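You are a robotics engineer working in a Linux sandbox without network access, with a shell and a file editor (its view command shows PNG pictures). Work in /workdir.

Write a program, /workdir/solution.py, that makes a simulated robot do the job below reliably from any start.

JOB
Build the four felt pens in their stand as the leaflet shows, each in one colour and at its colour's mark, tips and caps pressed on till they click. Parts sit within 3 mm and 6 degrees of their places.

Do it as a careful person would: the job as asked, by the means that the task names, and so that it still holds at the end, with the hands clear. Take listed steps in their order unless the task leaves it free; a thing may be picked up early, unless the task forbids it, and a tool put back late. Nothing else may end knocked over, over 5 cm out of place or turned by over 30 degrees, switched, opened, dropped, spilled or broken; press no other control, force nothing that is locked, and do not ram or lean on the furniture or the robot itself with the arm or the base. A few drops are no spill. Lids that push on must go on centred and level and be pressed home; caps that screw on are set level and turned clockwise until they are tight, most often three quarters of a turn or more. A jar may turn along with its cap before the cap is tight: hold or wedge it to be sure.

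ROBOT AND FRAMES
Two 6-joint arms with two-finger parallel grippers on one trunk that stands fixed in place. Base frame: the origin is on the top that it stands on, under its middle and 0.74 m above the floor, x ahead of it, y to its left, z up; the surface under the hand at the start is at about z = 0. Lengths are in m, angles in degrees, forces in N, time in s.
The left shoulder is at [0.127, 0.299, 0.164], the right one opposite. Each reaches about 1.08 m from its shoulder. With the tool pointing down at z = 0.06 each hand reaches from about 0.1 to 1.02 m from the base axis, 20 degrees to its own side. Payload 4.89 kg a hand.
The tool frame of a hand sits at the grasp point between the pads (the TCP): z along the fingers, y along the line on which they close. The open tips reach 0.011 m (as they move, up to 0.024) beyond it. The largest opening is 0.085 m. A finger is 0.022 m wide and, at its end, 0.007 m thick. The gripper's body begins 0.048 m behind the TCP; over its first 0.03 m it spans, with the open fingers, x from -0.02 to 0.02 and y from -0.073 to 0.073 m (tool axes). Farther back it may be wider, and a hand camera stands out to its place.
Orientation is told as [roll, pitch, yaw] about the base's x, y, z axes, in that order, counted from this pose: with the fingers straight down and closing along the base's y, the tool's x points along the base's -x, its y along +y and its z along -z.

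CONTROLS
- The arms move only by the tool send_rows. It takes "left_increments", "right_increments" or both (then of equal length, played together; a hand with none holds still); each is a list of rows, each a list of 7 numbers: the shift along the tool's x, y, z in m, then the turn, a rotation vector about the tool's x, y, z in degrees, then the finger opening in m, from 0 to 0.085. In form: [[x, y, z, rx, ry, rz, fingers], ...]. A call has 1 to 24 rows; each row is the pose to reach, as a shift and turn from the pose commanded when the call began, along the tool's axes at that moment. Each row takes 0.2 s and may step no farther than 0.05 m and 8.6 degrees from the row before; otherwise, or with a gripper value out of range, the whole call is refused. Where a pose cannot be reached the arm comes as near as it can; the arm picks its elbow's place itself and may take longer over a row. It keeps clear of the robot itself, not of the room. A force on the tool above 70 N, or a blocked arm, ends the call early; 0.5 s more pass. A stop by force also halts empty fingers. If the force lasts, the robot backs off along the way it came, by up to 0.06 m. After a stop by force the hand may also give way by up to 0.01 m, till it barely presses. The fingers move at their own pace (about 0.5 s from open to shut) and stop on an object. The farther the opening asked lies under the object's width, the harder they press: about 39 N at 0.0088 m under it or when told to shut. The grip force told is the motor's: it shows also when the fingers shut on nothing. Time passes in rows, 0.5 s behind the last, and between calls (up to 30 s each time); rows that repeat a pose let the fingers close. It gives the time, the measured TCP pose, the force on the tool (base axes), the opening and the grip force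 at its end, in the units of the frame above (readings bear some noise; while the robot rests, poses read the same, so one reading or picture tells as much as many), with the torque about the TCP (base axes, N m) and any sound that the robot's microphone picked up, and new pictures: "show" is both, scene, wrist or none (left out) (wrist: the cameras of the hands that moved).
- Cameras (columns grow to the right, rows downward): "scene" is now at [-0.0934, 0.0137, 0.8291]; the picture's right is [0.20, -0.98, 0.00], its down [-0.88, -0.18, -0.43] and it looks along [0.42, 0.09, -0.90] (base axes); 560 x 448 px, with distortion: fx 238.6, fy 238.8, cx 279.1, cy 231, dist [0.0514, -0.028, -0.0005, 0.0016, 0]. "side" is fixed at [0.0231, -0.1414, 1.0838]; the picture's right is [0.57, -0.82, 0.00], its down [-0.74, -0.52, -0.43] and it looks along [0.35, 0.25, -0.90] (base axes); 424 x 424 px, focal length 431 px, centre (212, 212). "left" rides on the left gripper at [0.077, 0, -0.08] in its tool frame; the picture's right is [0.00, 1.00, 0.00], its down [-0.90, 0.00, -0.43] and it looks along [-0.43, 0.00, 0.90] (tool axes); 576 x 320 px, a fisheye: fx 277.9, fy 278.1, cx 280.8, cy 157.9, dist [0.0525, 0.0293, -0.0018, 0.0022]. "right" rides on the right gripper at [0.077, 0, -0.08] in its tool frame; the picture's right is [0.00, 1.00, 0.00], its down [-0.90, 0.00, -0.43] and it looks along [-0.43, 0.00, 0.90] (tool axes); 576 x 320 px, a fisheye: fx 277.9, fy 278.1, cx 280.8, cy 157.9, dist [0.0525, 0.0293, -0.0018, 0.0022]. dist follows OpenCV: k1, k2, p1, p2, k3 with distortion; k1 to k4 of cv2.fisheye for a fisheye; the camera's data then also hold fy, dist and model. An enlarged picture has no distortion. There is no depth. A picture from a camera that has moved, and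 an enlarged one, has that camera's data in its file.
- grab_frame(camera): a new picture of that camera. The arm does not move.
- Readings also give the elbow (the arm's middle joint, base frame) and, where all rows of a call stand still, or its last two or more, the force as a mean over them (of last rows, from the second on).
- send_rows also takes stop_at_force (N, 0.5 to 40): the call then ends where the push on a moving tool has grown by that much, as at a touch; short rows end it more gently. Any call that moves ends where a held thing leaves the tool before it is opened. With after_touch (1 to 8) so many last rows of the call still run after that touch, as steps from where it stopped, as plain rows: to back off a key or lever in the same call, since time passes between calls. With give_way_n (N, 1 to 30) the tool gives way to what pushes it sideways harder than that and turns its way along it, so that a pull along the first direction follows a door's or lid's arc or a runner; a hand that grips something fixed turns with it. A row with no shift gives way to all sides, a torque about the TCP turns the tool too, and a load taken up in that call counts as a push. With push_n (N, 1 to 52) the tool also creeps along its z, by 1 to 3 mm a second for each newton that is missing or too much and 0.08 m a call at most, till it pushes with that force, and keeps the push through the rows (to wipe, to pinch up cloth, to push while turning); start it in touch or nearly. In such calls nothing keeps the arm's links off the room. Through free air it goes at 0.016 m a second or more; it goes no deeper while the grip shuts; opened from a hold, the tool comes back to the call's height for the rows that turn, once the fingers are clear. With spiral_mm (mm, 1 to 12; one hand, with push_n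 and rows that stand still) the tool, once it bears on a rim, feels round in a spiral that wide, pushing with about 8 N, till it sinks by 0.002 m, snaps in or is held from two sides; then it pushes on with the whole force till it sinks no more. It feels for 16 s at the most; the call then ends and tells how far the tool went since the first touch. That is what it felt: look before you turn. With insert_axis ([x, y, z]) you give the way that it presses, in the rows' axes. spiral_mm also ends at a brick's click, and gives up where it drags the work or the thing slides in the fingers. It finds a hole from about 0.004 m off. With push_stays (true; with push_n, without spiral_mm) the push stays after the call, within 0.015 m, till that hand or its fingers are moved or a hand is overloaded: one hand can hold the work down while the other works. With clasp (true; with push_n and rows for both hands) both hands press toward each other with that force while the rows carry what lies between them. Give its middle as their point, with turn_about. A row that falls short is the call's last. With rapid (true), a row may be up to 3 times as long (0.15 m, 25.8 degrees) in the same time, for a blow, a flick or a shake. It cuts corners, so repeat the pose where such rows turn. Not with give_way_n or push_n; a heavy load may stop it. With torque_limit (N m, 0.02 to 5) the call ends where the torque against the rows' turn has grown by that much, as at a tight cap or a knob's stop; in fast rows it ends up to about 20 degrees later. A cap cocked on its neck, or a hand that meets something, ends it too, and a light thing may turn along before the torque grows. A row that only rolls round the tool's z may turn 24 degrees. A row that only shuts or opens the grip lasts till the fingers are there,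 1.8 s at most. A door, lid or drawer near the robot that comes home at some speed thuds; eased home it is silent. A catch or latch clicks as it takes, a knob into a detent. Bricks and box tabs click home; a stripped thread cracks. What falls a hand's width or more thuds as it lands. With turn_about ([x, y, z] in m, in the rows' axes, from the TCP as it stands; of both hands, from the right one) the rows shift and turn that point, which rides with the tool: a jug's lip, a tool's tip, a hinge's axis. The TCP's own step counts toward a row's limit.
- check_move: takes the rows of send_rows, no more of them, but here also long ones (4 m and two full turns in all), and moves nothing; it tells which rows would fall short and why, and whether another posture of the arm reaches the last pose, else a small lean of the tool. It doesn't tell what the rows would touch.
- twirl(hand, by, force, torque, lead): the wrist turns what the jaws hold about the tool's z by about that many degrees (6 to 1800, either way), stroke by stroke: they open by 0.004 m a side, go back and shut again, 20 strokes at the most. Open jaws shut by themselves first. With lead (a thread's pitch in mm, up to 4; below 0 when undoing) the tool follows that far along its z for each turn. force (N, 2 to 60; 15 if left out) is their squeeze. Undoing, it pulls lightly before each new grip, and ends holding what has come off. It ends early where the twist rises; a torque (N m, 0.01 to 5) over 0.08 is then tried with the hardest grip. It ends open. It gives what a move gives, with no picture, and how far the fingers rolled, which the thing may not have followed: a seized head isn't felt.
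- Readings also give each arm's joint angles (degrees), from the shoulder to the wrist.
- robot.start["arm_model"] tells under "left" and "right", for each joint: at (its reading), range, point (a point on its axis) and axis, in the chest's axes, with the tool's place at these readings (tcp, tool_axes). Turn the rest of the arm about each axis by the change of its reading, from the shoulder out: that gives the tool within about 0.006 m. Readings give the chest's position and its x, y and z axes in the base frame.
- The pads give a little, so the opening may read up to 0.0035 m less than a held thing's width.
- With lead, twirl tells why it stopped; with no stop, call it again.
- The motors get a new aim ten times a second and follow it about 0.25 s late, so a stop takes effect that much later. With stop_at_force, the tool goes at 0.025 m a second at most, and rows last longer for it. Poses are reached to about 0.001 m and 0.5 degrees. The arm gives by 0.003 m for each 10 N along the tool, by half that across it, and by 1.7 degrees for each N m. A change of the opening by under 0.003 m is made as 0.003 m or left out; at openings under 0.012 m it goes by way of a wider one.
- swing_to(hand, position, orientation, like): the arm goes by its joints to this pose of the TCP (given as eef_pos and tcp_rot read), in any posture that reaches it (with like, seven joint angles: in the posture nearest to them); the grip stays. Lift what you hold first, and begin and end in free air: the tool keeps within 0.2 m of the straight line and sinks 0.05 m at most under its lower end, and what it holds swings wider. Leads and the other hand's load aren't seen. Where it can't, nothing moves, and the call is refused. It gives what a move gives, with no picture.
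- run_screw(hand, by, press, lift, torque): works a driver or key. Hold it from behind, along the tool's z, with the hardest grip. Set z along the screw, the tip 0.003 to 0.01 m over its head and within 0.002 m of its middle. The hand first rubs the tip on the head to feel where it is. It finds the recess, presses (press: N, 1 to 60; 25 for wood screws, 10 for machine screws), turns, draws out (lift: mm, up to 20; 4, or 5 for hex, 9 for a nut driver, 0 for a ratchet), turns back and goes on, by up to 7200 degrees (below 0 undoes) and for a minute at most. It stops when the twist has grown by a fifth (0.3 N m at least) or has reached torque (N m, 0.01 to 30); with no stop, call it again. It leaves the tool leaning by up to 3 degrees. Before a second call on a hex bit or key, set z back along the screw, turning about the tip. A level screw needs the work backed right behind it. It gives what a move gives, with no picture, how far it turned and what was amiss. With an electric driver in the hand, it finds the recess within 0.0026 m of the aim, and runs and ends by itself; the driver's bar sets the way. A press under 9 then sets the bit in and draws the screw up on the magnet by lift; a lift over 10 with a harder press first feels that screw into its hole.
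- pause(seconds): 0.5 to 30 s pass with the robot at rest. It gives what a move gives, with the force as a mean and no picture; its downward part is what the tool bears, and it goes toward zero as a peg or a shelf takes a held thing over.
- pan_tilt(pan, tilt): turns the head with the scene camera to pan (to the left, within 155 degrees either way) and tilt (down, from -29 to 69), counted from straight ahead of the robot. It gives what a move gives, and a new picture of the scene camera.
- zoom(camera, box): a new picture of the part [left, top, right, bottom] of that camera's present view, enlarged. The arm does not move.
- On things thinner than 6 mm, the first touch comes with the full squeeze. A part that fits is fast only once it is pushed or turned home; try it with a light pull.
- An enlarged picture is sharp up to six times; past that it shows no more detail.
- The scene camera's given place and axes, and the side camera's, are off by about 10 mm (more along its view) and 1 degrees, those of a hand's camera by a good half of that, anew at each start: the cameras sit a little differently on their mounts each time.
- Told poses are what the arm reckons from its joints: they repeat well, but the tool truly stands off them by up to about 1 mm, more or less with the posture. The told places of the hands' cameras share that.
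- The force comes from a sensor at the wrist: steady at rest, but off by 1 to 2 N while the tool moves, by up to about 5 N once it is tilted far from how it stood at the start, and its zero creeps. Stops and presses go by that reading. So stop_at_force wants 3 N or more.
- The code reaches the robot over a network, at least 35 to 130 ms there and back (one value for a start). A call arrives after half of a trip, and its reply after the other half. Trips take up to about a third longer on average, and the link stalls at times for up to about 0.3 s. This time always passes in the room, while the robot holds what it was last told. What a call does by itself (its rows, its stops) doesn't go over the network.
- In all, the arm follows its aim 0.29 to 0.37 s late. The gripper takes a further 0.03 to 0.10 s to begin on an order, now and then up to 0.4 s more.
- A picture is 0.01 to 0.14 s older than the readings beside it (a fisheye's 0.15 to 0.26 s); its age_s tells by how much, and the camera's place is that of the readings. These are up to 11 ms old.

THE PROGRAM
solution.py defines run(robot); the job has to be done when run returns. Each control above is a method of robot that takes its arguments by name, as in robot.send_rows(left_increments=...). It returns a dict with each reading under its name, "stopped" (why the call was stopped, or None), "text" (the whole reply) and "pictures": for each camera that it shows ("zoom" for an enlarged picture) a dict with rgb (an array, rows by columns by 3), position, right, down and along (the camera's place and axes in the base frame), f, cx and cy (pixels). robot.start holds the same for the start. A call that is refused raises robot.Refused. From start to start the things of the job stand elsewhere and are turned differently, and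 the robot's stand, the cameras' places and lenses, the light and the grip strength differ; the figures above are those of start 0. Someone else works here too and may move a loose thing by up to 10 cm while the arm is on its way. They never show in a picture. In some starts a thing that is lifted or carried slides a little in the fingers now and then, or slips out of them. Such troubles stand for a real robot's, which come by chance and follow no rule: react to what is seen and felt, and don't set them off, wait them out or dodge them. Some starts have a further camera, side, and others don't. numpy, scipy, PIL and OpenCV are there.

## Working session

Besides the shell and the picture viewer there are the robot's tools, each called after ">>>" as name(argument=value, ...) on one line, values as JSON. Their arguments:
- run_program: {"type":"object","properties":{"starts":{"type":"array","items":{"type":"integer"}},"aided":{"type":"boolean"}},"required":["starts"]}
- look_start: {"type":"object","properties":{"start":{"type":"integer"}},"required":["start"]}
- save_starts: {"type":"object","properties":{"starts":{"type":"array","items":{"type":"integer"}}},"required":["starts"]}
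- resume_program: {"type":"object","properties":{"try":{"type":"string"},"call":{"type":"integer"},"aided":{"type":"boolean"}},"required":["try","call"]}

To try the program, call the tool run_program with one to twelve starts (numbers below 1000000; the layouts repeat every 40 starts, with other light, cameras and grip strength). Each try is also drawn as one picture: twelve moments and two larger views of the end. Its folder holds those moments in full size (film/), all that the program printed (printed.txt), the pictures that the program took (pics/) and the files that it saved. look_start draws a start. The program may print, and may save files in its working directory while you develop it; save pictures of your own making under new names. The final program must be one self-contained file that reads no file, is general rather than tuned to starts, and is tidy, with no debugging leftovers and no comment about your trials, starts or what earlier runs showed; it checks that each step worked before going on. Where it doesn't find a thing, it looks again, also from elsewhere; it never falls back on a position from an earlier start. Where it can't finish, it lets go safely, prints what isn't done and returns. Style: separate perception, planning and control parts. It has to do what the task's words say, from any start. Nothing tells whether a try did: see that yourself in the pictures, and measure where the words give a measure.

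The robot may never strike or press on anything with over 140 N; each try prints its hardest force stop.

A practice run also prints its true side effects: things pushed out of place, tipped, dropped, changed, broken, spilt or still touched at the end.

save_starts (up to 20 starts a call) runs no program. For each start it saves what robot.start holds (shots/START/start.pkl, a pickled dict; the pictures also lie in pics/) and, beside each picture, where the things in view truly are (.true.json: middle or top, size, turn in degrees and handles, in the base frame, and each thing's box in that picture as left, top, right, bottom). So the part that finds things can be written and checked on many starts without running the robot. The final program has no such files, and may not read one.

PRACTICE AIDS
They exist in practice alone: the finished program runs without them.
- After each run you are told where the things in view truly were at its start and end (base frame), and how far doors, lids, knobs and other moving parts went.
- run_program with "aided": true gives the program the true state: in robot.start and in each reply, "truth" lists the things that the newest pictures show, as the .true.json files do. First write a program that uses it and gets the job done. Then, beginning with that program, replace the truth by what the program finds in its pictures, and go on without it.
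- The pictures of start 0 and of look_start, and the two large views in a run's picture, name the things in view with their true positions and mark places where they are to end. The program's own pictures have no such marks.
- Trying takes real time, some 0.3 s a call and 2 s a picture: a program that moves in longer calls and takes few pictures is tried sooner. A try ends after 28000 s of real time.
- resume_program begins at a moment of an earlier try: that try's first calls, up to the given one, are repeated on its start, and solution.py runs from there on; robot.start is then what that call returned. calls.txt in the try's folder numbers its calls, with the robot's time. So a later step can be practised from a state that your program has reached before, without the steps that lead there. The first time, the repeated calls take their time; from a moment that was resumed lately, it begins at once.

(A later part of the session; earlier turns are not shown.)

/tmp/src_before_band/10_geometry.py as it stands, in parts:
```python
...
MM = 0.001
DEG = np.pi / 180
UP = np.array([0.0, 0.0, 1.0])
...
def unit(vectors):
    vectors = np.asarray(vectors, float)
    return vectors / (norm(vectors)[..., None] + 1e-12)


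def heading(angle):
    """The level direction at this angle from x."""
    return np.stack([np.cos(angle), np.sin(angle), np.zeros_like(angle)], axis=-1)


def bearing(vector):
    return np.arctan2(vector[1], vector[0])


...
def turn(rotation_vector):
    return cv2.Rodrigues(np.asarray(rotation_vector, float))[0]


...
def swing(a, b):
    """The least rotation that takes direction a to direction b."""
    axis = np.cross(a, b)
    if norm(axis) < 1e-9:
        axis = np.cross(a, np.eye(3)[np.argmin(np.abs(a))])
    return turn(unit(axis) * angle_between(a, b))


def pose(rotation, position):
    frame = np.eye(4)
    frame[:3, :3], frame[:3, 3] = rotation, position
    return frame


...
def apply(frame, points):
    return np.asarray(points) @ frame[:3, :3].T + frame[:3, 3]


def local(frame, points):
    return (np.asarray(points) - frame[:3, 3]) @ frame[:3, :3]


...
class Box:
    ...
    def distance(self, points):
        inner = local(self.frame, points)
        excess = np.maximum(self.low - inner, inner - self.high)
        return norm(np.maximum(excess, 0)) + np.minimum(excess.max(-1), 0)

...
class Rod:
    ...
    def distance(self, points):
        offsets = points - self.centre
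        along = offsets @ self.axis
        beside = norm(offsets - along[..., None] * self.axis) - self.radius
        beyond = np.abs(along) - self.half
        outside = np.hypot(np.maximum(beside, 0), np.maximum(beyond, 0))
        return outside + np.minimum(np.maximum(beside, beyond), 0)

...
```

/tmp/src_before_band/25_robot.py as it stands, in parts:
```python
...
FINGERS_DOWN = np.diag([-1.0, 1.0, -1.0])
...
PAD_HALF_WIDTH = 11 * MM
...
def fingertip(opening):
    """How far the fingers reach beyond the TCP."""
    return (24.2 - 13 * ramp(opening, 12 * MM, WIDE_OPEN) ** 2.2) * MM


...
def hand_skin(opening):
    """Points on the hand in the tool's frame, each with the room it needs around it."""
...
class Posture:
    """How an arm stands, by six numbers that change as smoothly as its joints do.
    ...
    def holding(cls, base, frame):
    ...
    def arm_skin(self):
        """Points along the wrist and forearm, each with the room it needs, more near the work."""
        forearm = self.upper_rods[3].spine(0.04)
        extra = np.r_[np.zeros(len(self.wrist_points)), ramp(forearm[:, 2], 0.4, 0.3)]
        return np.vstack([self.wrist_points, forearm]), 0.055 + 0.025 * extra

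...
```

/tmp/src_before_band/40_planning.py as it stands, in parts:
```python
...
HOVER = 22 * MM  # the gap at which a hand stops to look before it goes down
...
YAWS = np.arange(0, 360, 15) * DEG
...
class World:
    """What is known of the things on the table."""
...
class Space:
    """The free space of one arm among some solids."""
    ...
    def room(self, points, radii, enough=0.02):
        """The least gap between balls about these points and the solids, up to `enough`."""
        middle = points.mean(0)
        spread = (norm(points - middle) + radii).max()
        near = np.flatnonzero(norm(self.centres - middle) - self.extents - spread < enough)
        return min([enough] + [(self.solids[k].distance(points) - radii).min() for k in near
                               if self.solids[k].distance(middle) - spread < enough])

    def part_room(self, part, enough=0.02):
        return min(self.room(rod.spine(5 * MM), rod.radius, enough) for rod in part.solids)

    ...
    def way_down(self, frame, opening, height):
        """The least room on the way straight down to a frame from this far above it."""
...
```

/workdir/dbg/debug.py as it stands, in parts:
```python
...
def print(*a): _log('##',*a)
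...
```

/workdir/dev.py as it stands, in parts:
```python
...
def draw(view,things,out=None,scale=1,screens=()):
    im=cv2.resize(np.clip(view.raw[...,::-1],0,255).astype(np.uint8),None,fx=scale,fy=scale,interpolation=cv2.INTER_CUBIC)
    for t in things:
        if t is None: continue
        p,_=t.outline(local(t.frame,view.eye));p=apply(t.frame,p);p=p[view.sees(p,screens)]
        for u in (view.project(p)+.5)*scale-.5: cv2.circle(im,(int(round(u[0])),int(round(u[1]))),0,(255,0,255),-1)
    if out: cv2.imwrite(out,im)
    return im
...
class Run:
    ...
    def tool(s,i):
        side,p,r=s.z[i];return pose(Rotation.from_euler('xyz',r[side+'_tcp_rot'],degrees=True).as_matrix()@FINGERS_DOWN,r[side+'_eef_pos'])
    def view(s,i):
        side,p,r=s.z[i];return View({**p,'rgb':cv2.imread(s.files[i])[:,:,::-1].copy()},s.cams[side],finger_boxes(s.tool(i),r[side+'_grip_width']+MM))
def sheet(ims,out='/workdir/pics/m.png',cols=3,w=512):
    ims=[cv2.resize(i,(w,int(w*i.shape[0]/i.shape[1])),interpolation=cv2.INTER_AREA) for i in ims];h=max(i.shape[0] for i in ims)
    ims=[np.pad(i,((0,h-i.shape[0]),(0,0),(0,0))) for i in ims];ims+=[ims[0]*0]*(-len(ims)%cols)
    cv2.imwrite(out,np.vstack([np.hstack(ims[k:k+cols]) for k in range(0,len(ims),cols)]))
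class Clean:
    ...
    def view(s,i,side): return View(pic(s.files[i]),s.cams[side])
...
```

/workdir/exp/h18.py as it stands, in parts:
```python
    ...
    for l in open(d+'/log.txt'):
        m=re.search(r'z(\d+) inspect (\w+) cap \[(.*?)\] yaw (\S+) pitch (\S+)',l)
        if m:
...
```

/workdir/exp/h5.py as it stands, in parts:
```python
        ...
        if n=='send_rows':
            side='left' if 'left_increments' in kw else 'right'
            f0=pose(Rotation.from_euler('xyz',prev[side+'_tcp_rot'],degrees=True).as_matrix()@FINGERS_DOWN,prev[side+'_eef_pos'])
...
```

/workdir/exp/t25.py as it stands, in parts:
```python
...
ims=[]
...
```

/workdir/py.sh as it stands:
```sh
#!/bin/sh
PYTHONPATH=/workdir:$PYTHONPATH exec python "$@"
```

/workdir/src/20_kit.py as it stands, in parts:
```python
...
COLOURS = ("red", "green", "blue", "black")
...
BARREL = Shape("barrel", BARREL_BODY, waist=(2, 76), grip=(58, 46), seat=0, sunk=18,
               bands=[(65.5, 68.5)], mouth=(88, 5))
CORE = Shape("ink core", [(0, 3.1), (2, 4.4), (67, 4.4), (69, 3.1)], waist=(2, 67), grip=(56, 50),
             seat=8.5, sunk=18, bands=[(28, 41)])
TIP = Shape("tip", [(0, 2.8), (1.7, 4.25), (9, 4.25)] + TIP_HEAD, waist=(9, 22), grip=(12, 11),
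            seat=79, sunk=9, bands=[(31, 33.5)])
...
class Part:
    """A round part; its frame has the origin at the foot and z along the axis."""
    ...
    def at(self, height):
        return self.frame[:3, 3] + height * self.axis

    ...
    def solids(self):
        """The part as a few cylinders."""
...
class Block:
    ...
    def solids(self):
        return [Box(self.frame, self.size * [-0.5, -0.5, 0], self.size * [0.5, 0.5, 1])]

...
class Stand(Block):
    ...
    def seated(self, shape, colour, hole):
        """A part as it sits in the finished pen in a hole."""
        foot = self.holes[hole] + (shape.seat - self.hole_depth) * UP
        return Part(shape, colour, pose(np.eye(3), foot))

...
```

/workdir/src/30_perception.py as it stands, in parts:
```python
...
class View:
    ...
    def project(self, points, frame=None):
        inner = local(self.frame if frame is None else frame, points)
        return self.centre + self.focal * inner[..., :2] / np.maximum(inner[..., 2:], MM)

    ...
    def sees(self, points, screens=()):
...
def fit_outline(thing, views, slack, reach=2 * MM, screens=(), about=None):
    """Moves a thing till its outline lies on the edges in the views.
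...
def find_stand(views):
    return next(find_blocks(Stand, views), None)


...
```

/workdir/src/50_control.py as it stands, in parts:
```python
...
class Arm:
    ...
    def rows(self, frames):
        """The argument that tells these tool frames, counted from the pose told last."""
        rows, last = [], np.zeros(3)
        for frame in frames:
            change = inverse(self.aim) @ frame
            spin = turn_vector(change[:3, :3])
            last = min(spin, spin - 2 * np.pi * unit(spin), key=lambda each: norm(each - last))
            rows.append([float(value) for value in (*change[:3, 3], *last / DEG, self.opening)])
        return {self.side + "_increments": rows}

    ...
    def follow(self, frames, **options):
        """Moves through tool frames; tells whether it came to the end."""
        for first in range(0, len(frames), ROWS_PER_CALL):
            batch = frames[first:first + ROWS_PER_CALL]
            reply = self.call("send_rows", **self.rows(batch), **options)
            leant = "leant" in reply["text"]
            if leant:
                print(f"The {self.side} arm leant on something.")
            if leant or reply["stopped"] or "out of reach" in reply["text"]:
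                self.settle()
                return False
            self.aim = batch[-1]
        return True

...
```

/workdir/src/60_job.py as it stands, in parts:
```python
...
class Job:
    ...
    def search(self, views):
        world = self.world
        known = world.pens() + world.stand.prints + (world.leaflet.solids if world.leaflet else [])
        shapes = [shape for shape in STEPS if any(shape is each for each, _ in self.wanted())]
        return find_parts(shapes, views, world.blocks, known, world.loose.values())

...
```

```bash
cd /workdir && for r in 90 247 256 257; do echo $r; grep '##' runs/033_start$r/log.txt | cut -c1-110; done; echo; grep -v -E 'stop:|heard' runs/033_start263/log.txt | awk '/DONE red tip/{p=1} p' | cut -c1-175 | head -105
```

```text
90
800s c486 z56 ## Looking again, since the green tip is not where it was.
1758s c1052 z116 ## All four pens are built.
247
348s c213 z33 ## The black barrel did not go in.
1486s c935 z105 ## All four pens are built.
256
875s c501 z59 ## Looking again, since the hand was stopped on its way.
880s c504 z59 ## The black tip slipped out of the fingers.
1338s c775 z90 ## Looking again, since the hand was stopped on its way.
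1341s c777 z90 ## The green cap slipped out of the fingers.
1641s c947 z112 ## Looking again, since the hand was stopped on its way.
1645s c950 z112 ## The blue cap slipped out of the fingers.
2133s c1270 z163 ## All four pens are built.
257
639s c369 z49 ## Looking again, since the red tip is not where it was.
1721s c968 z112 ## The blue cap did not go in.
1730s c975 z113 ## The blue cap did not go in.
1920s c1087 z124 ## All four pens are built.

712s c420 z53 DONE red tip 1
724s c429 z55   seen gre-tip:0.94
724s c429 z55 inspect green tip [229.5 -238.5 7.6] yaw -128 pitch -0.7 moved [-0.1 0.4 0.7]
724s c429 z55 pick False right green tip w [85.3] None
724s c429 z55 pick False left green tip w [0.0] None
734s c434 z56   confirm right green tip [-0.3 -0.4 -0.0] 0.95 tilt 14 open [16.2]
743s c439 z56 pick True right green tip w [13.2] [-25.3 -0.6 18.8][0.98 -0.00 0.18]
761s c447 z56 laid [161.6 -41.2 80.4]
772s c456 z58   seen gre-tip:0.96
772s c456 z58 inspect green tip [159.6 -39.3 5.8] yaw -30 pitch -0.4 moved [-0.4 0.7 -0.9]
784s c462 z59   confirm right green tip [0.1 -0.0 0.0] 0.99 tilt 45 open [25.4]
795s c469 z59 pick True right green tip w [13.2] [5.6 0.5 32.3][-0.71 -0.00 -0.71]
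801s c472 z59 ## Looking again, since the hand was stopped on its way.
801s c472 z59   last fits {'Stand': 0.0, 'Board': 0.98, 'Part': 0.99} green tip [159.6 -39.3 6.3] yaw -30 pitch -0.5 0.99
805s c475 z59 ## The green tip slipped out of the fingers.
857s c512 z67   seen red-cap:0.90 blu-cap:0.89 gre-tip:0.89 bla-cap:0.88 blu-tip:0.87 gre-cap:0.85 bla-tip:0.55
857s c512 z67   seen blu-tip:0.93 bla-cap:0.91 gre-tip:0.91 bla-tip:0.90 red-cap:0.88 gre-cap:0.73
857s c512 z67 stock Stand [302.3 109.7 0.0] 7.1 Rack [309.8 354.2 -1.0] 74.6 Board [314.9 -154.4 -0.1] -90.1 Leaflet [522.5 187.3 0.0] 0.0 missing []
904s c525 z69   seen blu-tip:0.96
904s c525 z69 inspect blue tip [215.1 -100.7 6.5] yaw -12 pitch -0.3 moved [-0.2 -0.4 -0.6]
914s c530 z70   confirm right blue tip [0.1 0.2 0.0] 0.98 tilt 45 open [20.2]
924s c536 z70 pick True right blue tip w [13.7] [5.4 -0.1 32.8][-0.71 0.00 -0.70]
933s c541 z71   held 0.76 foot [0.6 0.1 -0.5] tilt [-0.2 0.6 0.2]
933s c541 z71   seat [379.1 126.7 82.7] stand 0.00 [0.0 0.0 0.0] pen 0.90 [0.4 -0.4 -0.3]
952s c557 z71   press 1 zero 0.3 11.3/-0 10.1/-0 9.2/3 8.7/4 7.9/6 7.3/8 6.2/9 5.9/11 5.2/14 4.4/17 4.2/18 0.7/15 1.0/6 1.1/4 1.3/1
952s c557 z71 insert True blue tip off [0.1 0.6 0.3] F [-3.2 -1.1 0.7]
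955s c559 z71 DONE blue tip 1
966s c568 z73   seen bla-tip:0.94
966s c568 z73 inspect black tip [234.1 -150.6 6.7] yaw -56 pitch -0.6 moved [0.0 -0.6 -0.1]
966s c568 z73 pick False right black tip w [84.8] None
966s c568 z73 pick False left black tip w [84.8] None
977s c573 z74   confirm right black tip [0.1 0.1 0.0] 0.97 tilt 39 open [16.0]
985s c578 z74 pick True right black tip w [13.7] [-14.0 -0.4 14.8][0.77 -0.00 0.64]
1004s c585 z74 laid [198.2 -99.6 77.0]
1015s c594 z76   seen bla-tip:0.89
1015s c594 z76 inspect black tip [179.1 -93.7 6.9] yaw 179 pitch -0.8 moved [-0.9 6.3 0.2]
1029s c600 z77   confirm right black tip [0.3 0.2 0.0] 0.95 tilt 36 open [24.9]
1040s c607 z77 pick True right black tip w [13.2] [8.7 -0.1 30.8][-0.82 -0.01 -0.57]
1048s c612 z78   held 0.81 foot [-0.2 0.2 0.4] tilt [0.1 -0.4 -0.1]
1048s c612 z78   seat [327.6 120.3 82.5] stand 0.00 [0.0 0.0 0.0] pen 0.97 [0.5 -0.4 -0.5]
1071s c631 z78   press 1 zero 0.0 11.7/0 10.4/0 9.2/2 8.9/5 8.0/7 7.1/10 6.6/13 6.0/15 5.8/16 4.9/19 4.5/21 3.7/25 3.6/25 0.3/23 0.7/14 1.0/5 1.3/2 2.2/0
1071s c631 z78 insert True black tip off [-0.9 0.2 1.2] F [-3.3 -0.8 0.0]
1074s c633 z78 DONE black tip 1
1103s c647 z80   seen gre-tip:0.95
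1103s c647 z80 inspect green tip [364.0 53.2 6.7] yaw 14 pitch -1.1 moved [-0.5 -0.5 -0.4]
1103s c647 z80 pick False left green tip w [84.8] None
1103s c647 z80 pick False right green tip w [23.1] None
1103s c647 z80 pick False left green tip w [84.8] None
1103s c647 z80 pick False right green tip w [23.1] None
1121s c653 z81   confirm left green tip [0.5 -0.1 0.0] 0.97 tilt 0 open [30.0]
1127s c657 z81   gap [-1.4] F [-0.4 -0.8 0.9] stand 0.92 [-0.6 -0.4 -0.2]
1134s c660 z81 roll True green tip
1144s c669 z83   seen gre-tip:0.95
1144s c669 z83 inspect green tip [368.5 35.9 6.6] yaw 14 pitch -0.5 moved [0.9 -2.7 -0.1]
1144s c669 z83 pick False left green tip w [84.8] None
1144s c669 z83 pick False right green tip w [23.1] None
1165s c676 z84   confirm left green tip [0.2 0.1 0.0] 0.96 tilt 1 open [18.4]
1174s c682 z84 pick True left green tip w [13.2] [-15.7 -0.2 18.7][1.00 -0.01 0.00]
1197s c690 z84 laid [401.7 23.5 75.5]
1208s c699 z86   seen gre-tip:0.92
1208s c699 z86 inspect green tip [399.8 21.1 5.7] yaw -120 pitch 0.1 moved [-0.2 1.1 -1.0]
1226s c706 z87   confirm left green tip [-0.3 -0.2 0.0] 0.98 tilt 45 open [25.4]
1237s c713 z87 pick True left green tip w [13.2] [5.1 0.0 32.9][-0.71 -0.00 -0.70]
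1246s c718 z88   held 0.75 foot [0.5 0.3 -1.3] tilt [-0.1 0.4 0.1]
1246s c718 z88 ## Looking again, since the stand has moved.
1246s c718 z88   last fits {'Stand': 0.15, 'Board': 0.98, 'Part': 0.26} green tip [399.4 20.9 5.8] yaw -121 pitch -0.4 0.98
1304s c757 z96   seen bla-cap:0.97 red-cap:0.91 gre-cap:0.84
1304s c757 z96   seen red-cap:0.92 blu-cap:0.88 bla-cap:0.87 gre-cap:0.82
1304s c757 z96 stock Stand [289.8 102.5 -0.6] 5.1 Rack [309.7 354.4 -1.0] 74.6 Board [314.9 -154.4 -0.0] -90.1 Leaflet [522.5 179.4 0.0] 0.0 missing []
1337s c764 z96 ## Looking again, since the hand was stopped on its way.
1337s c764 z96   last fits {'Stand': 0.42, 'Board': 0.66, 'Part': 0.71} green cap [395.5 -171.8 10.2] yaw -92 pitch 2.9 0.57
1338s c765 z96 ## The green tip slipped out of the fingers.
1383s c801 z104   seen bla-cap:0.96 red-cap:0.91 gre-tip:0.89 gre-cap:0.70
1383s c801 z104   seen red-cap:0.91 bla-cap:0.87 blu-cap:0.85 gre-cap:0.82 gre-tip:0.75
1383s c801 z104 stock Stand [289.8 102.4 -0.4] 5.1 Rack [309.7 354.4 -1.0] 74.6 Board [314.9 -154.3 -0.0] -90.1 Leaflet [521.4 181.9 0.0] 1.0 missing []
1433s c815 z106   seen gre-tip:0.95
1433s c815 z106 inspect green tip [382.0 161.1 7.1] yaw 18 pitch -1.1 moved [-0.1 -0.6 0.5]
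1433s c815 z106 pick False left green tip w [85.3] None
1433s c815 z106 pick False right green tip w [84.8] None
1433s c815 z106 pick False left green tip w [85.3] None
1433s c815 z106 pick False right green tip w [84.8] None
1433s c815 z106 roll False green tip
1433s c815 z106 roll False green tip
1433s c815 z106 ## Looking again, since there is no room to take the green tip.
1433s c815 z106   last fits {'Stand': 0.71, 'Board': 0.66, 'Part': 0.22} black tip [376.3 151.4 30.1] yaw -152 pitch 11.5 0.18
1487s c853 z114   seen bla-cap:0.91 gre-tip:0.90 red-cap:0.88 gre-cap:0.72
1487s c853 z114   seen red-cap:0.91 blu-cap:0.88 gre-cap:0.87 bla-cap:0.86 gre-tip:0.70
1487s c853 z114 stock Stand [289.8 102.4 -0.1] 5.1 Rack [309.7 354.2 -0.8] 74.6 Board [314.9 -154.4 -0.0] -90.0 Leaflet [521.8 180.9 0.0] 1.0 missing []
1537s c867 z116   seen gre-tip:0.95
1537s c867 z116 inspect green tip [381.8 161.1 6.8] yaw 18 pitch -1.2 moved [-0.2 -0.5 -0.3]
1537s c867 z116 pick False left green tip w [85.3] None
1537s c867 z116 pick False right green tip w [84.8] None
1537s c867 z116 pick False left green tip w [85.3] None
1537s c867 z116 pick False right green tip w [84.8] None
1537s c867 z116 roll False green tip
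1537s c867 z116 roll False green tip
1537s c867 z116 ## Looking again, since there is no room to take the green tip.
1537s c867 z116   last fits {'Stand': 0.73, 'Board': 0.66, 'Part': 0.32} black tip [373.1 151.1 29.2] yaw -164 pitch 7.6 0.26
1591s c905 z124   seen bla-cap:0.99 gre-tip:0.90 red-cap:0.87 gre-cap:0.70
1591s c905 z124   seen red-cap:0.93 bla-cap:0.86 gre-cap:0.86 blu-cap:0.85 gre-tip:0.69
1591s c905 z124 stock Stand [289.8 102.3 -0.4] 5.1 Rack [309.7 354.3 -1.2] 74.6 Board [314.9 -154.4 -0.1] -90.0 Leaflet [522.3 186.2 0.0] 0.0 missing []
1639s c919 z126   seen gre-tip:0.96 bla-cap:0.45
1639s c919 z126 inspect green tip [381.9 161.3 6.8] yaw 18 pitch -0.7 moved [-0.2 -0.4 0.2]
1639s c919 z126 pick False left green tip w [85.3] None
1639s c919 z126 pick False right green tip w [84.8] None
```

```bash
cd /workdir && cat > exp/h21.py <<'E'
from dev import *
R=Run('033_start263');ims=[]
for z in (84,85,86,87,88,105,106):
    im=cv2.imread(R.files[z]);cv2.putText(im,str(z),(5,30),0,1,(0,255,255),2);ims.append(im)
sheet(ims,cols=4,w=330)
for i in range(676,720):
    n,kw,r=R.rec[i]
    if n=='send_rows':
        s='left' if 'left_increments' in kw else 'right'
        print(i,round(r['t']),s,len(kw[s+'_increments']),np.array(r[s+'_eef_pos'])*1e3,r[s+'_tcp_rot'],r[s+'_force'],r['stopped'],r.get('heard',''))
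V=[R.view(z) for z in range(60,68)];st=find_stand(V)
for z in (79,80,82,83,85,86,88):
    v=R.view(z);q,s=fit_outline(st,[v],(8,8,.5,.1,.1,2),8*MM);print(z,R.z[z][0],v.sees(st.rim).sum(),(q.middle-st.middle)*1e3,round(s,2))
E
./py.sh exp/h21.py; ls runs/033_start263/film
```

```text
676 1166 left 4 [364.7  34.9  46.4] [0.2, -0.3, -166.5] [-1.1, -0.6, 0.3] None 
677 1169 left 8 [365.1  35.   25.4] [0.3, -0.3, -166.5] [-0.7, -0.2, 0.0] None 
678 1170 left 2 [365.1  35.   25.4] [0.3, -0.3, -166.5] [-1.0, -0.1, -0.1] None 
679 1171 left 2 [365.1  35.   25.4] [0.3, -0.3, -166.5] [-0.5, -0.5, 0.5] None 
680 1172 left 2 [365.1  35.   25.4] [0.3, -0.3, -166.5] [-0.5, 0.0, 0.2] None 
681 1174 left 6 [364.8  35.2  59.6] [0.2, -0.3, -166.5] [-0.2, -1.1, 0.0] None 
683 1180 left 20 [376.9  31.3 165.9] [0.0, -0.6, -88.5] [-0.6, -0.5, 0.0] None 
684 1184 left 20 [398.3  24.8 166.4] [-0.5, 0.2, 42.6] [-1.3, -0.5, 0.7] None 
685 1186 left 7 [400.9  23.4 123.8] [-0.4, 0.2, 59.2] [-0.5, -0.8, 0.4] None 
686 1191 left 18 [401.7  23.3  37.6] [-0.5, 0.2, 59.2] [-1.2, 0.4, 0.5] None 
687 1194 left 9 [401.6  23.4  25.6] [-0.5, 0.2, 59.2] [-1.0, -0.9, 0.7] None 
688 1195 left 2 [401.6  23.4  25.5] [-0.5, 0.2, 59.2] [-0.6, -1.0, 0.7] None 
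689 1197 left 6 [401.4  23.2  75.3] [-0.4, 0.2, 59.2] [0.3, -1.0, -0.7] None 
691 1200 left 8 [447.7  29.9 136.6] [16.1, 0.0, 61.4] [-0.5, -1.1, 0.6] None 
695 1205 left 17 [353.8 106.1 126. ] [2.2, 31.9, 120.7] [-0.7, -0.3, 0.8] None 
696 1207 left 4 [353.9 106.3 104.6] [2.2, 31.9, 120.7] [-1.0, -0.5, 0.8] None 
700 1214 left 20 [364.7 102.6 168.2] [-7.7, -1.1, 42.8] [-0.4, -0.3, -1.0] None 
701 1218 left 20 [391.1  44.6 168.7] [17.6, 32.5, -85.5] [-0.7, 0.2, -0.6] None 
702 1221 left 10 [396.2  15.3 125.2] [0.3, 45.0, -120.1] [0.0, -0.3, -0.2] None 
703 1225 left 14 [396.6  15.   59.8] [0.4, 45.0, -120.0] [-0.6, 0.2, 0.0] None 
706 1228 left 4 [396.6  14.9  45.9] [-0.2, 44.6, -120.4] [-0.4, -0.4, -0.9] None 
707 1230 left 8 [395.8  14.6  25.6] [-0.1, 44.6, -120.4] [-0.4, -0.1, -0.3] None 
708 1231 left 2 [395.8  14.6  25.6] [-0.1, 44.6, -120.4] [-0.3, 0.2, -0.3] None 
709 1232 left 2 [395.8  14.6  25.5] [-0.1, 44.6, -120.4] [-0.1, 0.3, -0.2] None 
710 1234 left 2 [395.8  14.6  25.5] [-0.1, 44.6, -120.4] [-0.3, 0.4, -0.1] None 
711 1235 left 2 [395.8  14.6  25.5] [-0.1, 44.6, -120.4] [-0.1, 0.3, 0.0] None 
712 1237 left 6 [395.7  14.8  59.2] [-0.1, 44.6, -120.4] [-0.4, 0.2, -1.5] None 
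714 1242 left 20 [202.3 187.8 169.1] [37.7, -19.2, -47.5] [-0.6, 0.5, -0.9] None 
715 1245 left 12 [204.1 107.9 141.5] [-0.5, -45.2, 0.3] [-0.2, 0.5, -0.3] None 
719 1250 left 9 [204.1 107.7 210.9] [-0.5, -45.2, 0.3] [-0.3, 0.2, -1.4] None 
79 left 105 [-0.5 -0.5 -0. ] 0.89
80 left 64 [-0.5 -0.5 -0.1] 0.95
82 left 61 [-0.4 -0.3 -0. ] 0.91
83 left 59 [-0.1 -0.2 -0.1] 0.95
85 left 8 [0. 0. 0.] 0.0
86 left 8 [0. 0. 0.] 0.0
88 left 214 [ 1.5 -2.2  0. ] 0.17
00_0s.png
01_59s.png
02_117s.png
03_217s.png
04_337s.png
05_513s.png
06_831s.png
07_1031s.png
08_1273s.png
09_1616s.png
10_2027s.png
11_2466s.png
```

View /workdir/pics/m.png

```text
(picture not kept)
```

```bash
cd /workdir && cat exp/h5.py; cat > exp/h22.py <<'E'
from dev import *
R=Run('033_start263')
old=find_stand([R.view(z) for z in range(60,68)]);new=find_stand([R.view(z) for z in range(89,97)])
ims=[]
for z in (85,86):
    v=R.view(z);im=draw(v,[],scale=1)
    for st,c in ((old,(255,0,255)),(new,(0,255,0))):
        for u in v.project(st.rim): cv2.circle(im,tuple(int(x) for x in u),2,c,-1)
    ims.append(im)
sheet(ims,cols=2,w=420)
pens=[s for h in range(4) for sh in ((BARREL,) if h==0 else (BARREL,TIP)) for s in old.seated(sh,'',h).solids]+old.solids
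base=np.add(R.start['arm_model']['left']['point'][0],R.start['chest position']);sp=Space(base,pens)
fr=lambda r:pose(Rotation.from_euler('xyz',r['left_tcp_rot'],degrees=True).as_matrix()@FINGERS_DOWN,r['left_eef_pos'])
prev=None
for i in range(665,716):
    n,kw,r=R.rec[i]
    if n=='send_rows' and 'left_increments' in kw:
        if prev is not None:
            best=[]
            for row in kw['left_increments']:
                f=prev@pose(turn(np.array(row[3:6])*DEG),row[:3]);P=Posture.holding(base,f);pts,rooms=hand_skin(round(max(row[6],w),3));q=apply(f,pts)
                d=np.min([s.distance(q) for s in pens],axis=0)-np.where(rooms>.04,.038,0);a=P.arm_skin[0];da=np.min([s.distance(a) for s in pens],axis=0)-.04
                best.append((d.min(),pts[d.argmin()],da.min(),da.argmin()))
            h=min(best,key=lambda b:b[0]);a=min(best,key=lambda b:b[2])
            if min(h[0],a[2])<.045: print(i,round(r['t']),'hand',round(h[0]*1e3),h[1]*1e3,'arm',round(a[2]*1e3),a[3],len(P.wrist_points),np.round(r['left_joint angles']))
        prev=fr(r);w=r['left_grip_width']
E
./py.sh exp/h22.py
```

```text
"least room between recorded paths and the real leaflet (lean 29): h5.py RUNPREFIX..."
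from dev import *
import re
for run in sorted(glob.glob('runs/0??_start*')):
    if run[5:8] not in sys.argv[1:]: continue
    st,rec=pickle.load(open(run+'/rec.pkl','rb'))
    l=next(l for l in open(run+'/log.txt') if ' stock ' in l);m=re.search(r'Leaflet \[(.*?)\] (\S+)',l)
    fr=pose(turn(float(m[2])*DEG*UP),np.array(m[1].split(),float)*MM)
    box=Box(fr@pose(turn([0,29*DEG,0]),np.zeros(3)),[0,-.21,0],[.03,.21,.303]);prev=st;best=(1,0,'')
    for n,kw,r in rec:
        if isinstance(r,str) or 't' not in r: continue
        if n=='send_rows':
            side='left' if 'left_increments' in kw else 'right'
            f0=pose(Rotation.from_euler('xyz',prev[side+'_tcp_rot'],degrees=True).as_matrix()@FINGERS_DOWN,prev[side+'_eef_pos'])
            base=np.add(st["arm_model"][side]["point"][0], st["chest position"])
            for row in kw[side+'_increments']:
                f=f0@pose(turn(np.array(row[3:6])*DEG),row[:3])
                if box.distance(f[:3,3])>.25: continue
                P=Posture.holding(base,f);pts,rooms=hand_skin(round(r[side+'_grip_width'],2))
                best=min(best,(min((box.distance(apply(f,pts[::3]))-rooms[::3]).min(),box.distance(P.wrist_points).min()-.045),r['t'],side[0]))
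        prev=r
    print(run[5:].replace('start',''),f'{best[0]*1e3:.0f}mm@{best[1]:.0f}{best[2]}',end=' | ',flush=True)
670 1152 hand 43 [-11.   49.5  11.2] arm 131 20 21 [ 38.   2.   0. 116. 118.  96.  39.]
673 1164 hand 14 [-20. -73. -48.] arm 68 20 21 [  36.   13.    0.  122.  134.   90. -130.]
676 1166 hand 11 [-20. -73. -48.] arm 61 20 21 [  36.   14.    0.  123.  137.   90. -131.]
677 1169 hand 9 [ 18.  -41.5 -14. ] arm 53 20 21 [  36.   17.    0.  124.  141.   90. -131.]
678 1170 hand 9 [ 18.  -41.5 -14. ] arm 53 20 21 [  36.   17.    0.  124.  141.   90. -131.]
679 1171 hand 9 [ 18.  -39.5 -14. ] arm 53 20 21 [  36.   17.    0.  124.  141.   90. -131.]
680 1172 hand 10 [ 18.  -38.5 -14. ] arm 53 20 21 [  36.   17.    0.  124.  141.   90. -131.]
681 1174 hand 11 [-20. -73. -61.] arm 54 20 21 [  36.   13.    0.  122.  135.   90. -131.]
683 1180 hand 17 [-20. -73. -48.] arm 78 20 21 [ 35.   4.   0. 113. 118.  90. -54.]
686 1191 hand 30 [-18.   38.5 -14. ] arm 69 20 21 [ 34.  19.   0. 118. 138.  90.  94.]
687 1194 hand 24 [-18.   38.5 -14. ] arm 65 20 21 [ 34.  20.   0. 119. 140.  90.  94.]
688 1195 hand 21 [-18.   43.5 -14. ] arm 65 20 21 [ 34.  20.   0. 119. 140.  90.  94.]
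689 1197 hand 22 [-18.  44. -14.] arm 66 20 21 [ 34.  15.   0. 116. 132.  90.  94.]
691 1200 hand 42 [-18.   74.5 -14. ] arm 102 20 21 [31. 20.  0. 94. 99. 89. 92.]
695 1205 hand 4 [-11.  -42.5  11.2] arm 74 20 21 [ 14. -11.   0. 148. 160.  66. 139.]
696 1207 hand 1 [-11.  -42.5   7.6] arm 53 20 21 [ 14.  -6.   0. 150. 166.  66. 139.]
700 1214 hand 8 [-11.  -42.5   7.6] arm 83 20 21 [ 28.  -8.   0. 127. 127.  88.  70.]
701 1218 hand 24 [-11.   20.   23.9] arm 128 20 21 [ 48.  15.   0. 102. 102. 123. -37.]
703 1225 hand 41 [ 11.  -20.   23.9] arm 125 0 21 [ 53.  30.   0. 103. 112. 131. -60.]
706 1228 hand 37 [ 11.  -20.   23.9] arm 114 0 21 [ 53.  31.   0. 104. 114. 130. -60.]
707 1230 hand 36 [ 11.  -26.5  17.4] arm 97 0 21 [ 53.  33.   0. 104. 116. 130. -60.]
708 1231 hand 36 [ 11.  -26.5  17.4] arm 98 0 21 [ 53.  33.   0. 104. 116. 130. -60.]
709 1232 hand 38 [ 11.  -23.   17.6] arm 98 0 21 [ 53.  33.   0. 104. 116. 130. -60.]
710 1234 hand 39 [ 11.  -21.   17.7] arm 98 0 21 [ 53.  33.   0. 104. 116. 130. -60.]
711 1235 hand 40 [ 11.  -20.   17.7] arm 98 0 21 [ 53.  33.   0. 104. 116. 130. -60.]
712 1237 hand 40 [ 11.  -20.   17.7] arm 100 0 21 [ 53.  30.   0. 103. 112. 130. -60.]
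714 1242 hand 20 [-11.  -20.   17.7] arm 112 20 21 [ 64. -25.   0. 147. 128. 131.  21.]
715 1245 hand 24 [11.   6.5 24.2] arm 125 20 21 [ 70.  -8.   0. 149. 161. 132.  62.]
```

View /workdir/pics/m.png

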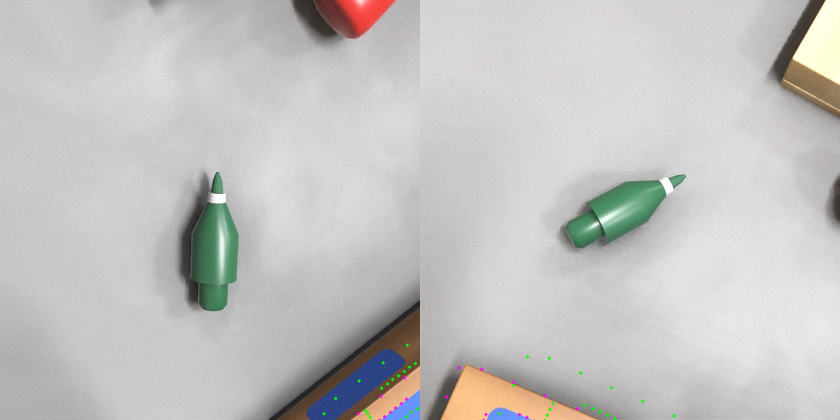

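```bash
cd /workdir && ls exp; cat exp/mock.py | head -70; cat > exp/h23.py <<'E'
from dev import *
w=World();mk=lambda K,x,y,a:K(pose(turn(a*DEG*UP),[x*MM,y*MM,0]))
w.stand,w.rack,w.board,w.leaflet=mk(Stand,289.8,102.4,5.1),mk(Rack,309.7,354.4,74.6),mk(Board,314.9,-154.3,-90.1),mk(Leaflet,521.4,181.9,1)
w.holes=dict(green=0,red=1,black=2,blue=3);w.built={c:[BARREL,CORE]+[TIP]*(c!='green') for c in COLOURS};w.walls=np.array([.7,.75])
ax=heading(18*DEG);part=Part(TIP,'green',pose(swing(UP,ax),np.array([382,161.1,6.8])*MM-ax*TIP.length/2))
for base in ([.06,.42,.164],[.06,-.42,.164]):
    space=Space(np.array(base),w.solids())
    along, waist = unit(part.axis * [1, 1, 0]), part.at(part.shape.waist.mean());before = space.room(waist[None], 0, 0.065);print('before',before,space.part_room(part))
    way=np.cross(UP,along)
    for travel in np.array([15,8,3])*MM:
        o=[]
        for yaw in YAWS[::3]:
            half = PAD_HALF_WIDTH - 4 * MM * np.sin(yaw) ** 2
            touch = waist + (half - travel - 2 * MM) * way + part.shape.radius * UP
            frame = pose(turn((bearing(way) + yaw) * UP) @ FINGERS_DOWN, touch + fingertip(0) * UP)
            pts,rooms=hand_skin(0);q=apply(frame,pts);D=np.array([s.distance(q)-rooms for s in space.solids]);k,j=np.unravel_index(D.argmin(),D.shape)
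            o.append(f'{yaw/DEG:.0f}:{space.way_down(frame,0,HOVER)*1e3:.1f}({type(space.solids[k]).__name__[0]}{(pts[j]*1e3).round().astype(int)})')
        print(travel,*o[:4])
E
./py.sh exp/h23.py
```

```text
base.py
bench.py
blocks.py
bore.py
cal
cal0.json
cal1.py
chk.py
crop.py
e1.py
e2.py
e3.py
e4.py
e5.py
e6.py
e7.py
e8.py
e9.py
edit1.py
edit10.py
edit11.py
edit2.py
edit3.py
edit4.py
edit5.py
edit6.py
edit7.py
edit8.py
edit9.py
ends.py
h10.py
h11.py
h12.py
h13.py
h14.py
h15.py
h16.py
h17.py
h18.py
h19.py
h2.py
h20.py
h21.py
h22.py
h3.py
h4.py
h5.py
h6.py
h7.py
h8.py
h9.py
hard.py
held.py
ins.py
mini.py
mock.py
mockcal.py
mockdrop.py
plan.py
prof.py
rec.py
st.py
t1.py
t10.py
t11.py
t12.py
t13.py
t14.py
t15.py
t16.py
t17.py
t18.py
t19.py
t2.py
t20.py
t21.py
t22.py
t23.py
t24.py
t25.py
t26.py
t27.py
t28.py
t29.py
t3.py
t3.sh
t30.py
t31.py
t32.py
t33.py
t34.py
t35.py
t36.py
t37.py
t38.py
t39.py
t4.py
t40.py
t41.py
t42.py
t43.py
t44.py
t45.py
t46.py
t47.py
t48.py
t49.py
t5.py
t50.py
t51.py
t52.py
t53.py
t6.py
t7.py
t8.py
t9.py
tips.py
w.py
z.py
"planner test on random layouts with a purely kinematic arm: mock.py SEED0 SEED1"
import sys;sys.path.insert(0,'/workdir/exp')
from w import *
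class MArm(Arm):
    def __init__(s,side): s.side=side;s.base=BASE[side];s.aim=rest_posture(s.base).frame;s.opening=.085;s.load=None;s.clicks=0;s.w=None
    frame=property(lambda s:s.aim);force=property(lambda s:np.zeros(3))
    width=property(lambda s:s.opening or s.w or 0)
    def can_follow(s,fr): return all(Posture.holding(s.base,f).ease>-.003 for f in fr)
    def follow(s,fr,**k):
        s.aim=fr[-1];return True
    def settle(s): pass
    def sound_out(s,f,F): s.aim=f;return 0
    def press(s,floor,u,g=0): s.aim=shifted(s.aim,(floor+MM-s.aim[2,3])*UP);return True
class MJob(Job):
    def __init__(s,w): s.arms=[MArm(k) for k in BASE];s.arm=s.arms[0];s.world=w;s.ev=[];s.lost={};s.mistakes=[]
    def inspect(s,p): return p
    def confirm(s,a,p): return np.zeros(3)
    def pick(s,a,p,gs):
        def tap():
            for g in gs: a.w=g.width;yield g
        r=Job.pick(s,a,p,tap())
        if r: s.ev.append(a.side[0].upper()+('e' if a.w>.04 else ''))
        return r
    def lay_down(s,a): Job.lay_down(s,a);s.ev.append('lay')
    def roll(s,a,p):
        a.w=0;r=Job.roll(s,a,p)
        if r: s.ev.append('roll')
        return r
    def line_up(s,a): return shifted(a.aim,-(entry_depth(a.load.shape)+HOVER)*UP),s.world.seated(*a.load.key)
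def layout(seed):
    g=np.random.default_rng(seed);bx=g.choice([315,315,315,265] if seed<1000 else [215,215,215,165]);by=g.choice([-155,-205,-255])
    while 1:
        w=world((bx-20+g.uniform(-40,40),by+285+g.uniform(-50,50),g.uniform(-180,180)),(bx-10,by+530,90),(bx,by,-90),(bx+186,by+260+g.uniform(-60,60),g.uniform(-8,8)))
        rim=apply(w.stand.frame,w.stand.outline(UP)[0])*[1,1,0]
        if min(b.solids[0].distance(rim).min() for b in (w.rack,w.board,w.leaflet))>.02: break
    w.holes=dict(zip(COLOURS,g.permutation(4)))
    for shape in (TIP,CAP):
        for k,c in enumerate(g.permutation(COLOURS)):
            c=str(c);home=(w.board.holes if shape is TIP else w.board.pegs)[k]
            while 1:
                if g.random()<.05: p=Part(shape,c,pose(np.eye(3),home-shape.sunk*UP));ok=all(s.distance(p.middle)>.012 for q in w.loose.values() for s in q.solids)
                else:
                    xy=home*1e3+([g.uniform(-100,-38),g.uniform(-30,30),0] if shape is TIP else [g.uniform(-40,85),g.uniform(-35,35),0])
                    p=lying(shape,c,*xy[:2],g.uniform(-180,180),1e3*(shape.radius+ground_height(xy*MM,w.blocks)))
                    ok=Space(BASE['left'],w.solids()).part_room(moved(p,pose(np.eye(3),2*MM*UP)))>0 and norm((p.middle-BASE['right'])[:2])>.15
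                if ok: break
            w.loose[p.key]=p
    if seed>=1000:
        for c in COLOURS: w.built[c]=[]
        for shape,y in((BARREL,-32),(CORE,32)):
            for c,spot in zip(g.permutation(COLOURS),apply(w.rack.frame,Rack.row(.056,y*MM))): w.loose[shape,str(c)]=Part(shape,str(c),pose(np.eye(3),spot-shape.sunk*UP))
    return w
if __name__=='__main__':
  for seed in range(int(sys.argv[1]),int(sys.argv[2])):
    w=layout(seed);j=MJob(w);t0=time.time();out=[]
    for shape in STEPS[2*(seed<1000):]:
        todo=list(COLOURS);again=True
        while todo:
            c=todo.pop(0);j.ev=[];p=w.loose[shape,c]
            try:
                for n in range(5):
                    j.take(w.loose[shape,c])
                    for a in j.arms:
                        if a.load: j.fit(a)
                    if shape in w.built[c]: break
                else: raise Setback('loop')
                q=w.seated(shape,c)
                if j.approach(lambda a:upright_grips(j.space(a,c),q.top+.012*UP*(shape is CORE),YAWS,.009),.04,.009) is None: raise Setback('poise')
                if shape is CAP:
                    err=np.random.default_rng(seed+len(todo)).uniform(-3.1,3.1);goal=bearing(w.stand.frame[:3,0])
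before 0.011378555904482432 0.003975318039102051
0.015 0:-12.3(R[ 20  73 -48]) 45:-1000.0(R[  0  36 -48]) 90:-10.0(B[-11  10  18]) 135:-9.5(B[-11   7  17])
0.008 0:-7.9(R[ 20  73 -48]) 45:-1000.0(R[ 10  36 -48]) 90:-9.7(R[-20  36 -48]) 135:-6.1(B[-11  14  14])
0.003 0:-3.0(R[ 20  73 -48]) 45:-1000.0(R[ 10  49 -48]) 90:-9.8(R[-20  36 -48]) 135:-5.5(R[-43  13 -82])
before 0.011378555904482432 0.003975318039102051
0.015 0:-12.3(R[ 20  73 -48]) 45:-10.9(R[  0  36 -48]) 90:-10.0(B[-11  10  18]) 135:-9.5(B[-11   7  17])
0.008 0:-7.9(R[ 20  73 -48]) 45:-8.4(R[ 10  36 -48]) 90:-9.7(R[-20  36 -48]) 135:-6.1(B[-11  14  14])
0.003 0:-3.0(R[ 20  73 -48]) 45:-11.1(R[ 10  49 -48]) 90:-9.8(R[-20  36 -48]) 135:-5.5(R[-43  13 -82])
```

```bash
cd /workdir && cat exp/mockdrop.py exp/w.py; sed -n 70,90p exp/mock.py; grep -h -B1 -A40 'slipped' runs/0{24,25,27,29,30,31,33}_*/log.txt >/dev/null; cat > exp/h24.py <<'E'
"where slipped parts were found again, in the stand's frame"
from dev import *
for f in sorted(glob.glob('runs/0[23]*/log.txt')):
    if f[5:8] in('026','028'): continue
    L=open(f).readlines()
    for i,l in enumerate(L):
        m=re.search(r'The (.*) slipped',l)
        if not m: continue
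        s=next((re.search(r'Stand \[(.*?)\] (\S+)',x) for x in L[i:] if ' stock ' in x),None);p=next((q for x in L[i:] for q in [re.search(f'inspect {m[1]} '+r'\[(.*?)\] yaw (\S+) pitch (\S+)',x)] if q),None)
        if s and p:
            d=local(pose(turn(float(s[2])*DEG*UP),np.array(s[1].split(),float)),np.array(p[1].split(),float))
            print(f[5:-8].replace('start',''),m[1].split()[-1],d.round().astype(int),end=' | ')
E
./py.sh exp/h24.py
```

```text
"dropped parts anywhere: mockdrop.py SEED0 SEED1"
import sys;sys.path.insert(0,'/workdir/exp')
from mock import *
def case(seed):
    g=np.random.default_rng(seed+5000);w=layout(seed);shape=STEPS[seed%4]
    for c in COLOURS:
        w.built[c]=[]
        for s in STEPS[:seed%4+(c!='red' and g.random()<.5)]: w.place((s,c))
    for s,y in((BARREL,-32),(CORE,32)):
        for c,spot in zip(g.permutation(COLOURS),apply(w.rack.frame,Rack.row(.056,y*MM))):
            if s not in w.built[c]: w.loose[s,str(c)]=Part(s,str(c),pose(np.eye(3),spot-s.sunk*UP))
    src=w.loose.pop((shape,'red')).middle;sp=Space(BASE['left'],w.solids()+[Rod(b*[1,1,0],b,.076) for b in BASE.values()])
    while 1:
        u=g.random();xy=(src*u+w.stand.middle*(1-u))*1e3+g.normal(0,50,3);yaw=g.uniform(-180,180)
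        p=lying(shape,'red',*xy[:2],yaw,1e3*(shape.radius+ground_height(xy*MM,w.blocks)))
        if sp.part_room(moved(p,pose(np.eye(3),2*MM*UP)))>0: break
    for k in range(int(g.exponential(70)) if p.middle[2]<.012 else 0):
        q=moved(p,pose(np.eye(3),MM*np.cross(UP,p.axis)))
        if sp.part_room(q)<0: break
        p=q
    w.loose[p.key]=p;return w,p
def solve(w,p):
    j=MJob(w);shape,c=p.key
    try:
        for n in range(7):
            j.take(w.loose[shape,c])
            for a in j.arms:
                if a.load: j.fit(a)
            if shape in w.built[c]: return ''.join(j.ev)
        raise Setback('loop')
    except Setback as e: return f"FAIL({''.join(j.ev)} {e} {p.middle*1e3} {bearing(p.axis)/DEG:.0f})\n"
if __name__=='__main__':
    for seed in range(int(sys.argv[1]),int(sys.argv[2])):
        w,p=case(seed);print(f'{seed}{p.shape.name[0]}:'+solve(w,p),end=' ',flush=True)
from dev import *
BASE={'left':np.array([.06,.42,.1639]),'right':np.array([.06,-.42,.1639])}
def lying(shape,col,x,y,yaw,z=None):
    ax=heading(yaw*DEG);m=np.array([x*MM,y*MM,shape.radius if z is None else z*MM])
    return Part(shape,col,pose(swing(UP,ax),m-ax*shape.length/2))
def at(kind,x,y,yaw): return kind(pose(turn(yaw*DEG*UP),[x*MM,y*MM,0]))
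def world(stand,rack,board,leaf,*parts):
    w=World();w.stand,w.rack,w.board,w.leaflet=at(Stand,*stand),at(Rack,*rack),at(Board,*board),at(Leaflet,*leaf)
    w.walls=np.array([board[0]+415,board[1]+985])*MM
    w.holes=dict(zip(COLOURS,range(4)));w.loose={p.key:p for p in parts}
    for c in COLOURS: w.built[c]=[BARREL,CORE]
    return w
def space(w,side,but=None): return Space(BASE[side],w.solids(but)+rest_posture(BASE['left' if side=='right' else 'right']).solids)
def why(sp,frame,opening):
    p=Posture.holding(sp.base,frame);pts,rooms=hand_skin(round(opening,3));pts=apply(frame,pts)
    if p.ease<0: return f'ease{p.ease*1e3:.0f}'
    arm=np.vstack([p.wrist_points,p.upper_rods[3].spine(.04)])
    o=[((s.distance(q)-r).min(),n,type(s).__name__,np.round(s.centre*1e3)) for s in sp.solids for n,q,r in(('hand',pts,rooms),('arm',arm,.055),('sh',p.upper_rods[1].spine(.03),.065))]
    d,*rest=min(o,key=lambda e:e[0]);return f'{d*1e3:.1f} {rest[0]} {rest[1]}{rest[2]}'
                    err=np.random.default_rng(seed+len(todo)).uniform(-3.1,3.1);goal=bearing(w.stand.frame[:3,0])
                    while abs(err)>.01:
                        if j.approach(lambda a:viewpoints(a.base,a.aim,q.top,.16*UP)) is None: raise Setback('view')
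                        an=next((a for a in dict.fromkeys(np.clip(err,-l,l) for l in TWIST_LIMITS) if j.twist(q,np.float64(goal-err),a)),None)
                        if an is None: raise Setback('twist')
                        err-=an;j.ev.append('t')
                out.append(''.join(j.ev))
            except Setback as e:
                if again and todo and not any(a.load for a in j.arms): todo.append(c);again=False;out.append('later');continue
                out.append(f"FAIL({''.join(j.ev)} {e} {p.middle*1e3} {bearing(p.axis)/DEG:.0f} board {w.board.middle[:2]*1e3})");w.place(p.key)
                for a in j.arms: a.load=None
    print(seed,f'{time.time()-t0:.0f}s',*out,flush=True)
025_44 core [112  27  34] | 027_54 tip [-83  78   6] | 027_81 cap [-336   56   10] | 027_81 cap [-351  115    9] | 027_81 cap [-382  147    9] | 027_91 tip [ 194 -354    8] | 027_91 cap [ 178 -116   10] | 029_100 core [160 -13   4] | 029_102 tip [-179 -361    6] | 029_102 tip [ -11 -169    6] | 029_108 core [-96 -80   3] | 030_135 tip [ 147 -343    7] | 031_175 core [101 144  58] | 031_179 cap [ 197 -407    9] | 031_186 tip [   0 -475    6] | 033_256 tip [  0 -60   6] | 033_256 cap [-134 -248   26] | 033_256 cap [ -52 -469    9] | 033_263 tip [ 54 -64   7] | 033_263 tip [97 50  8] | 
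```

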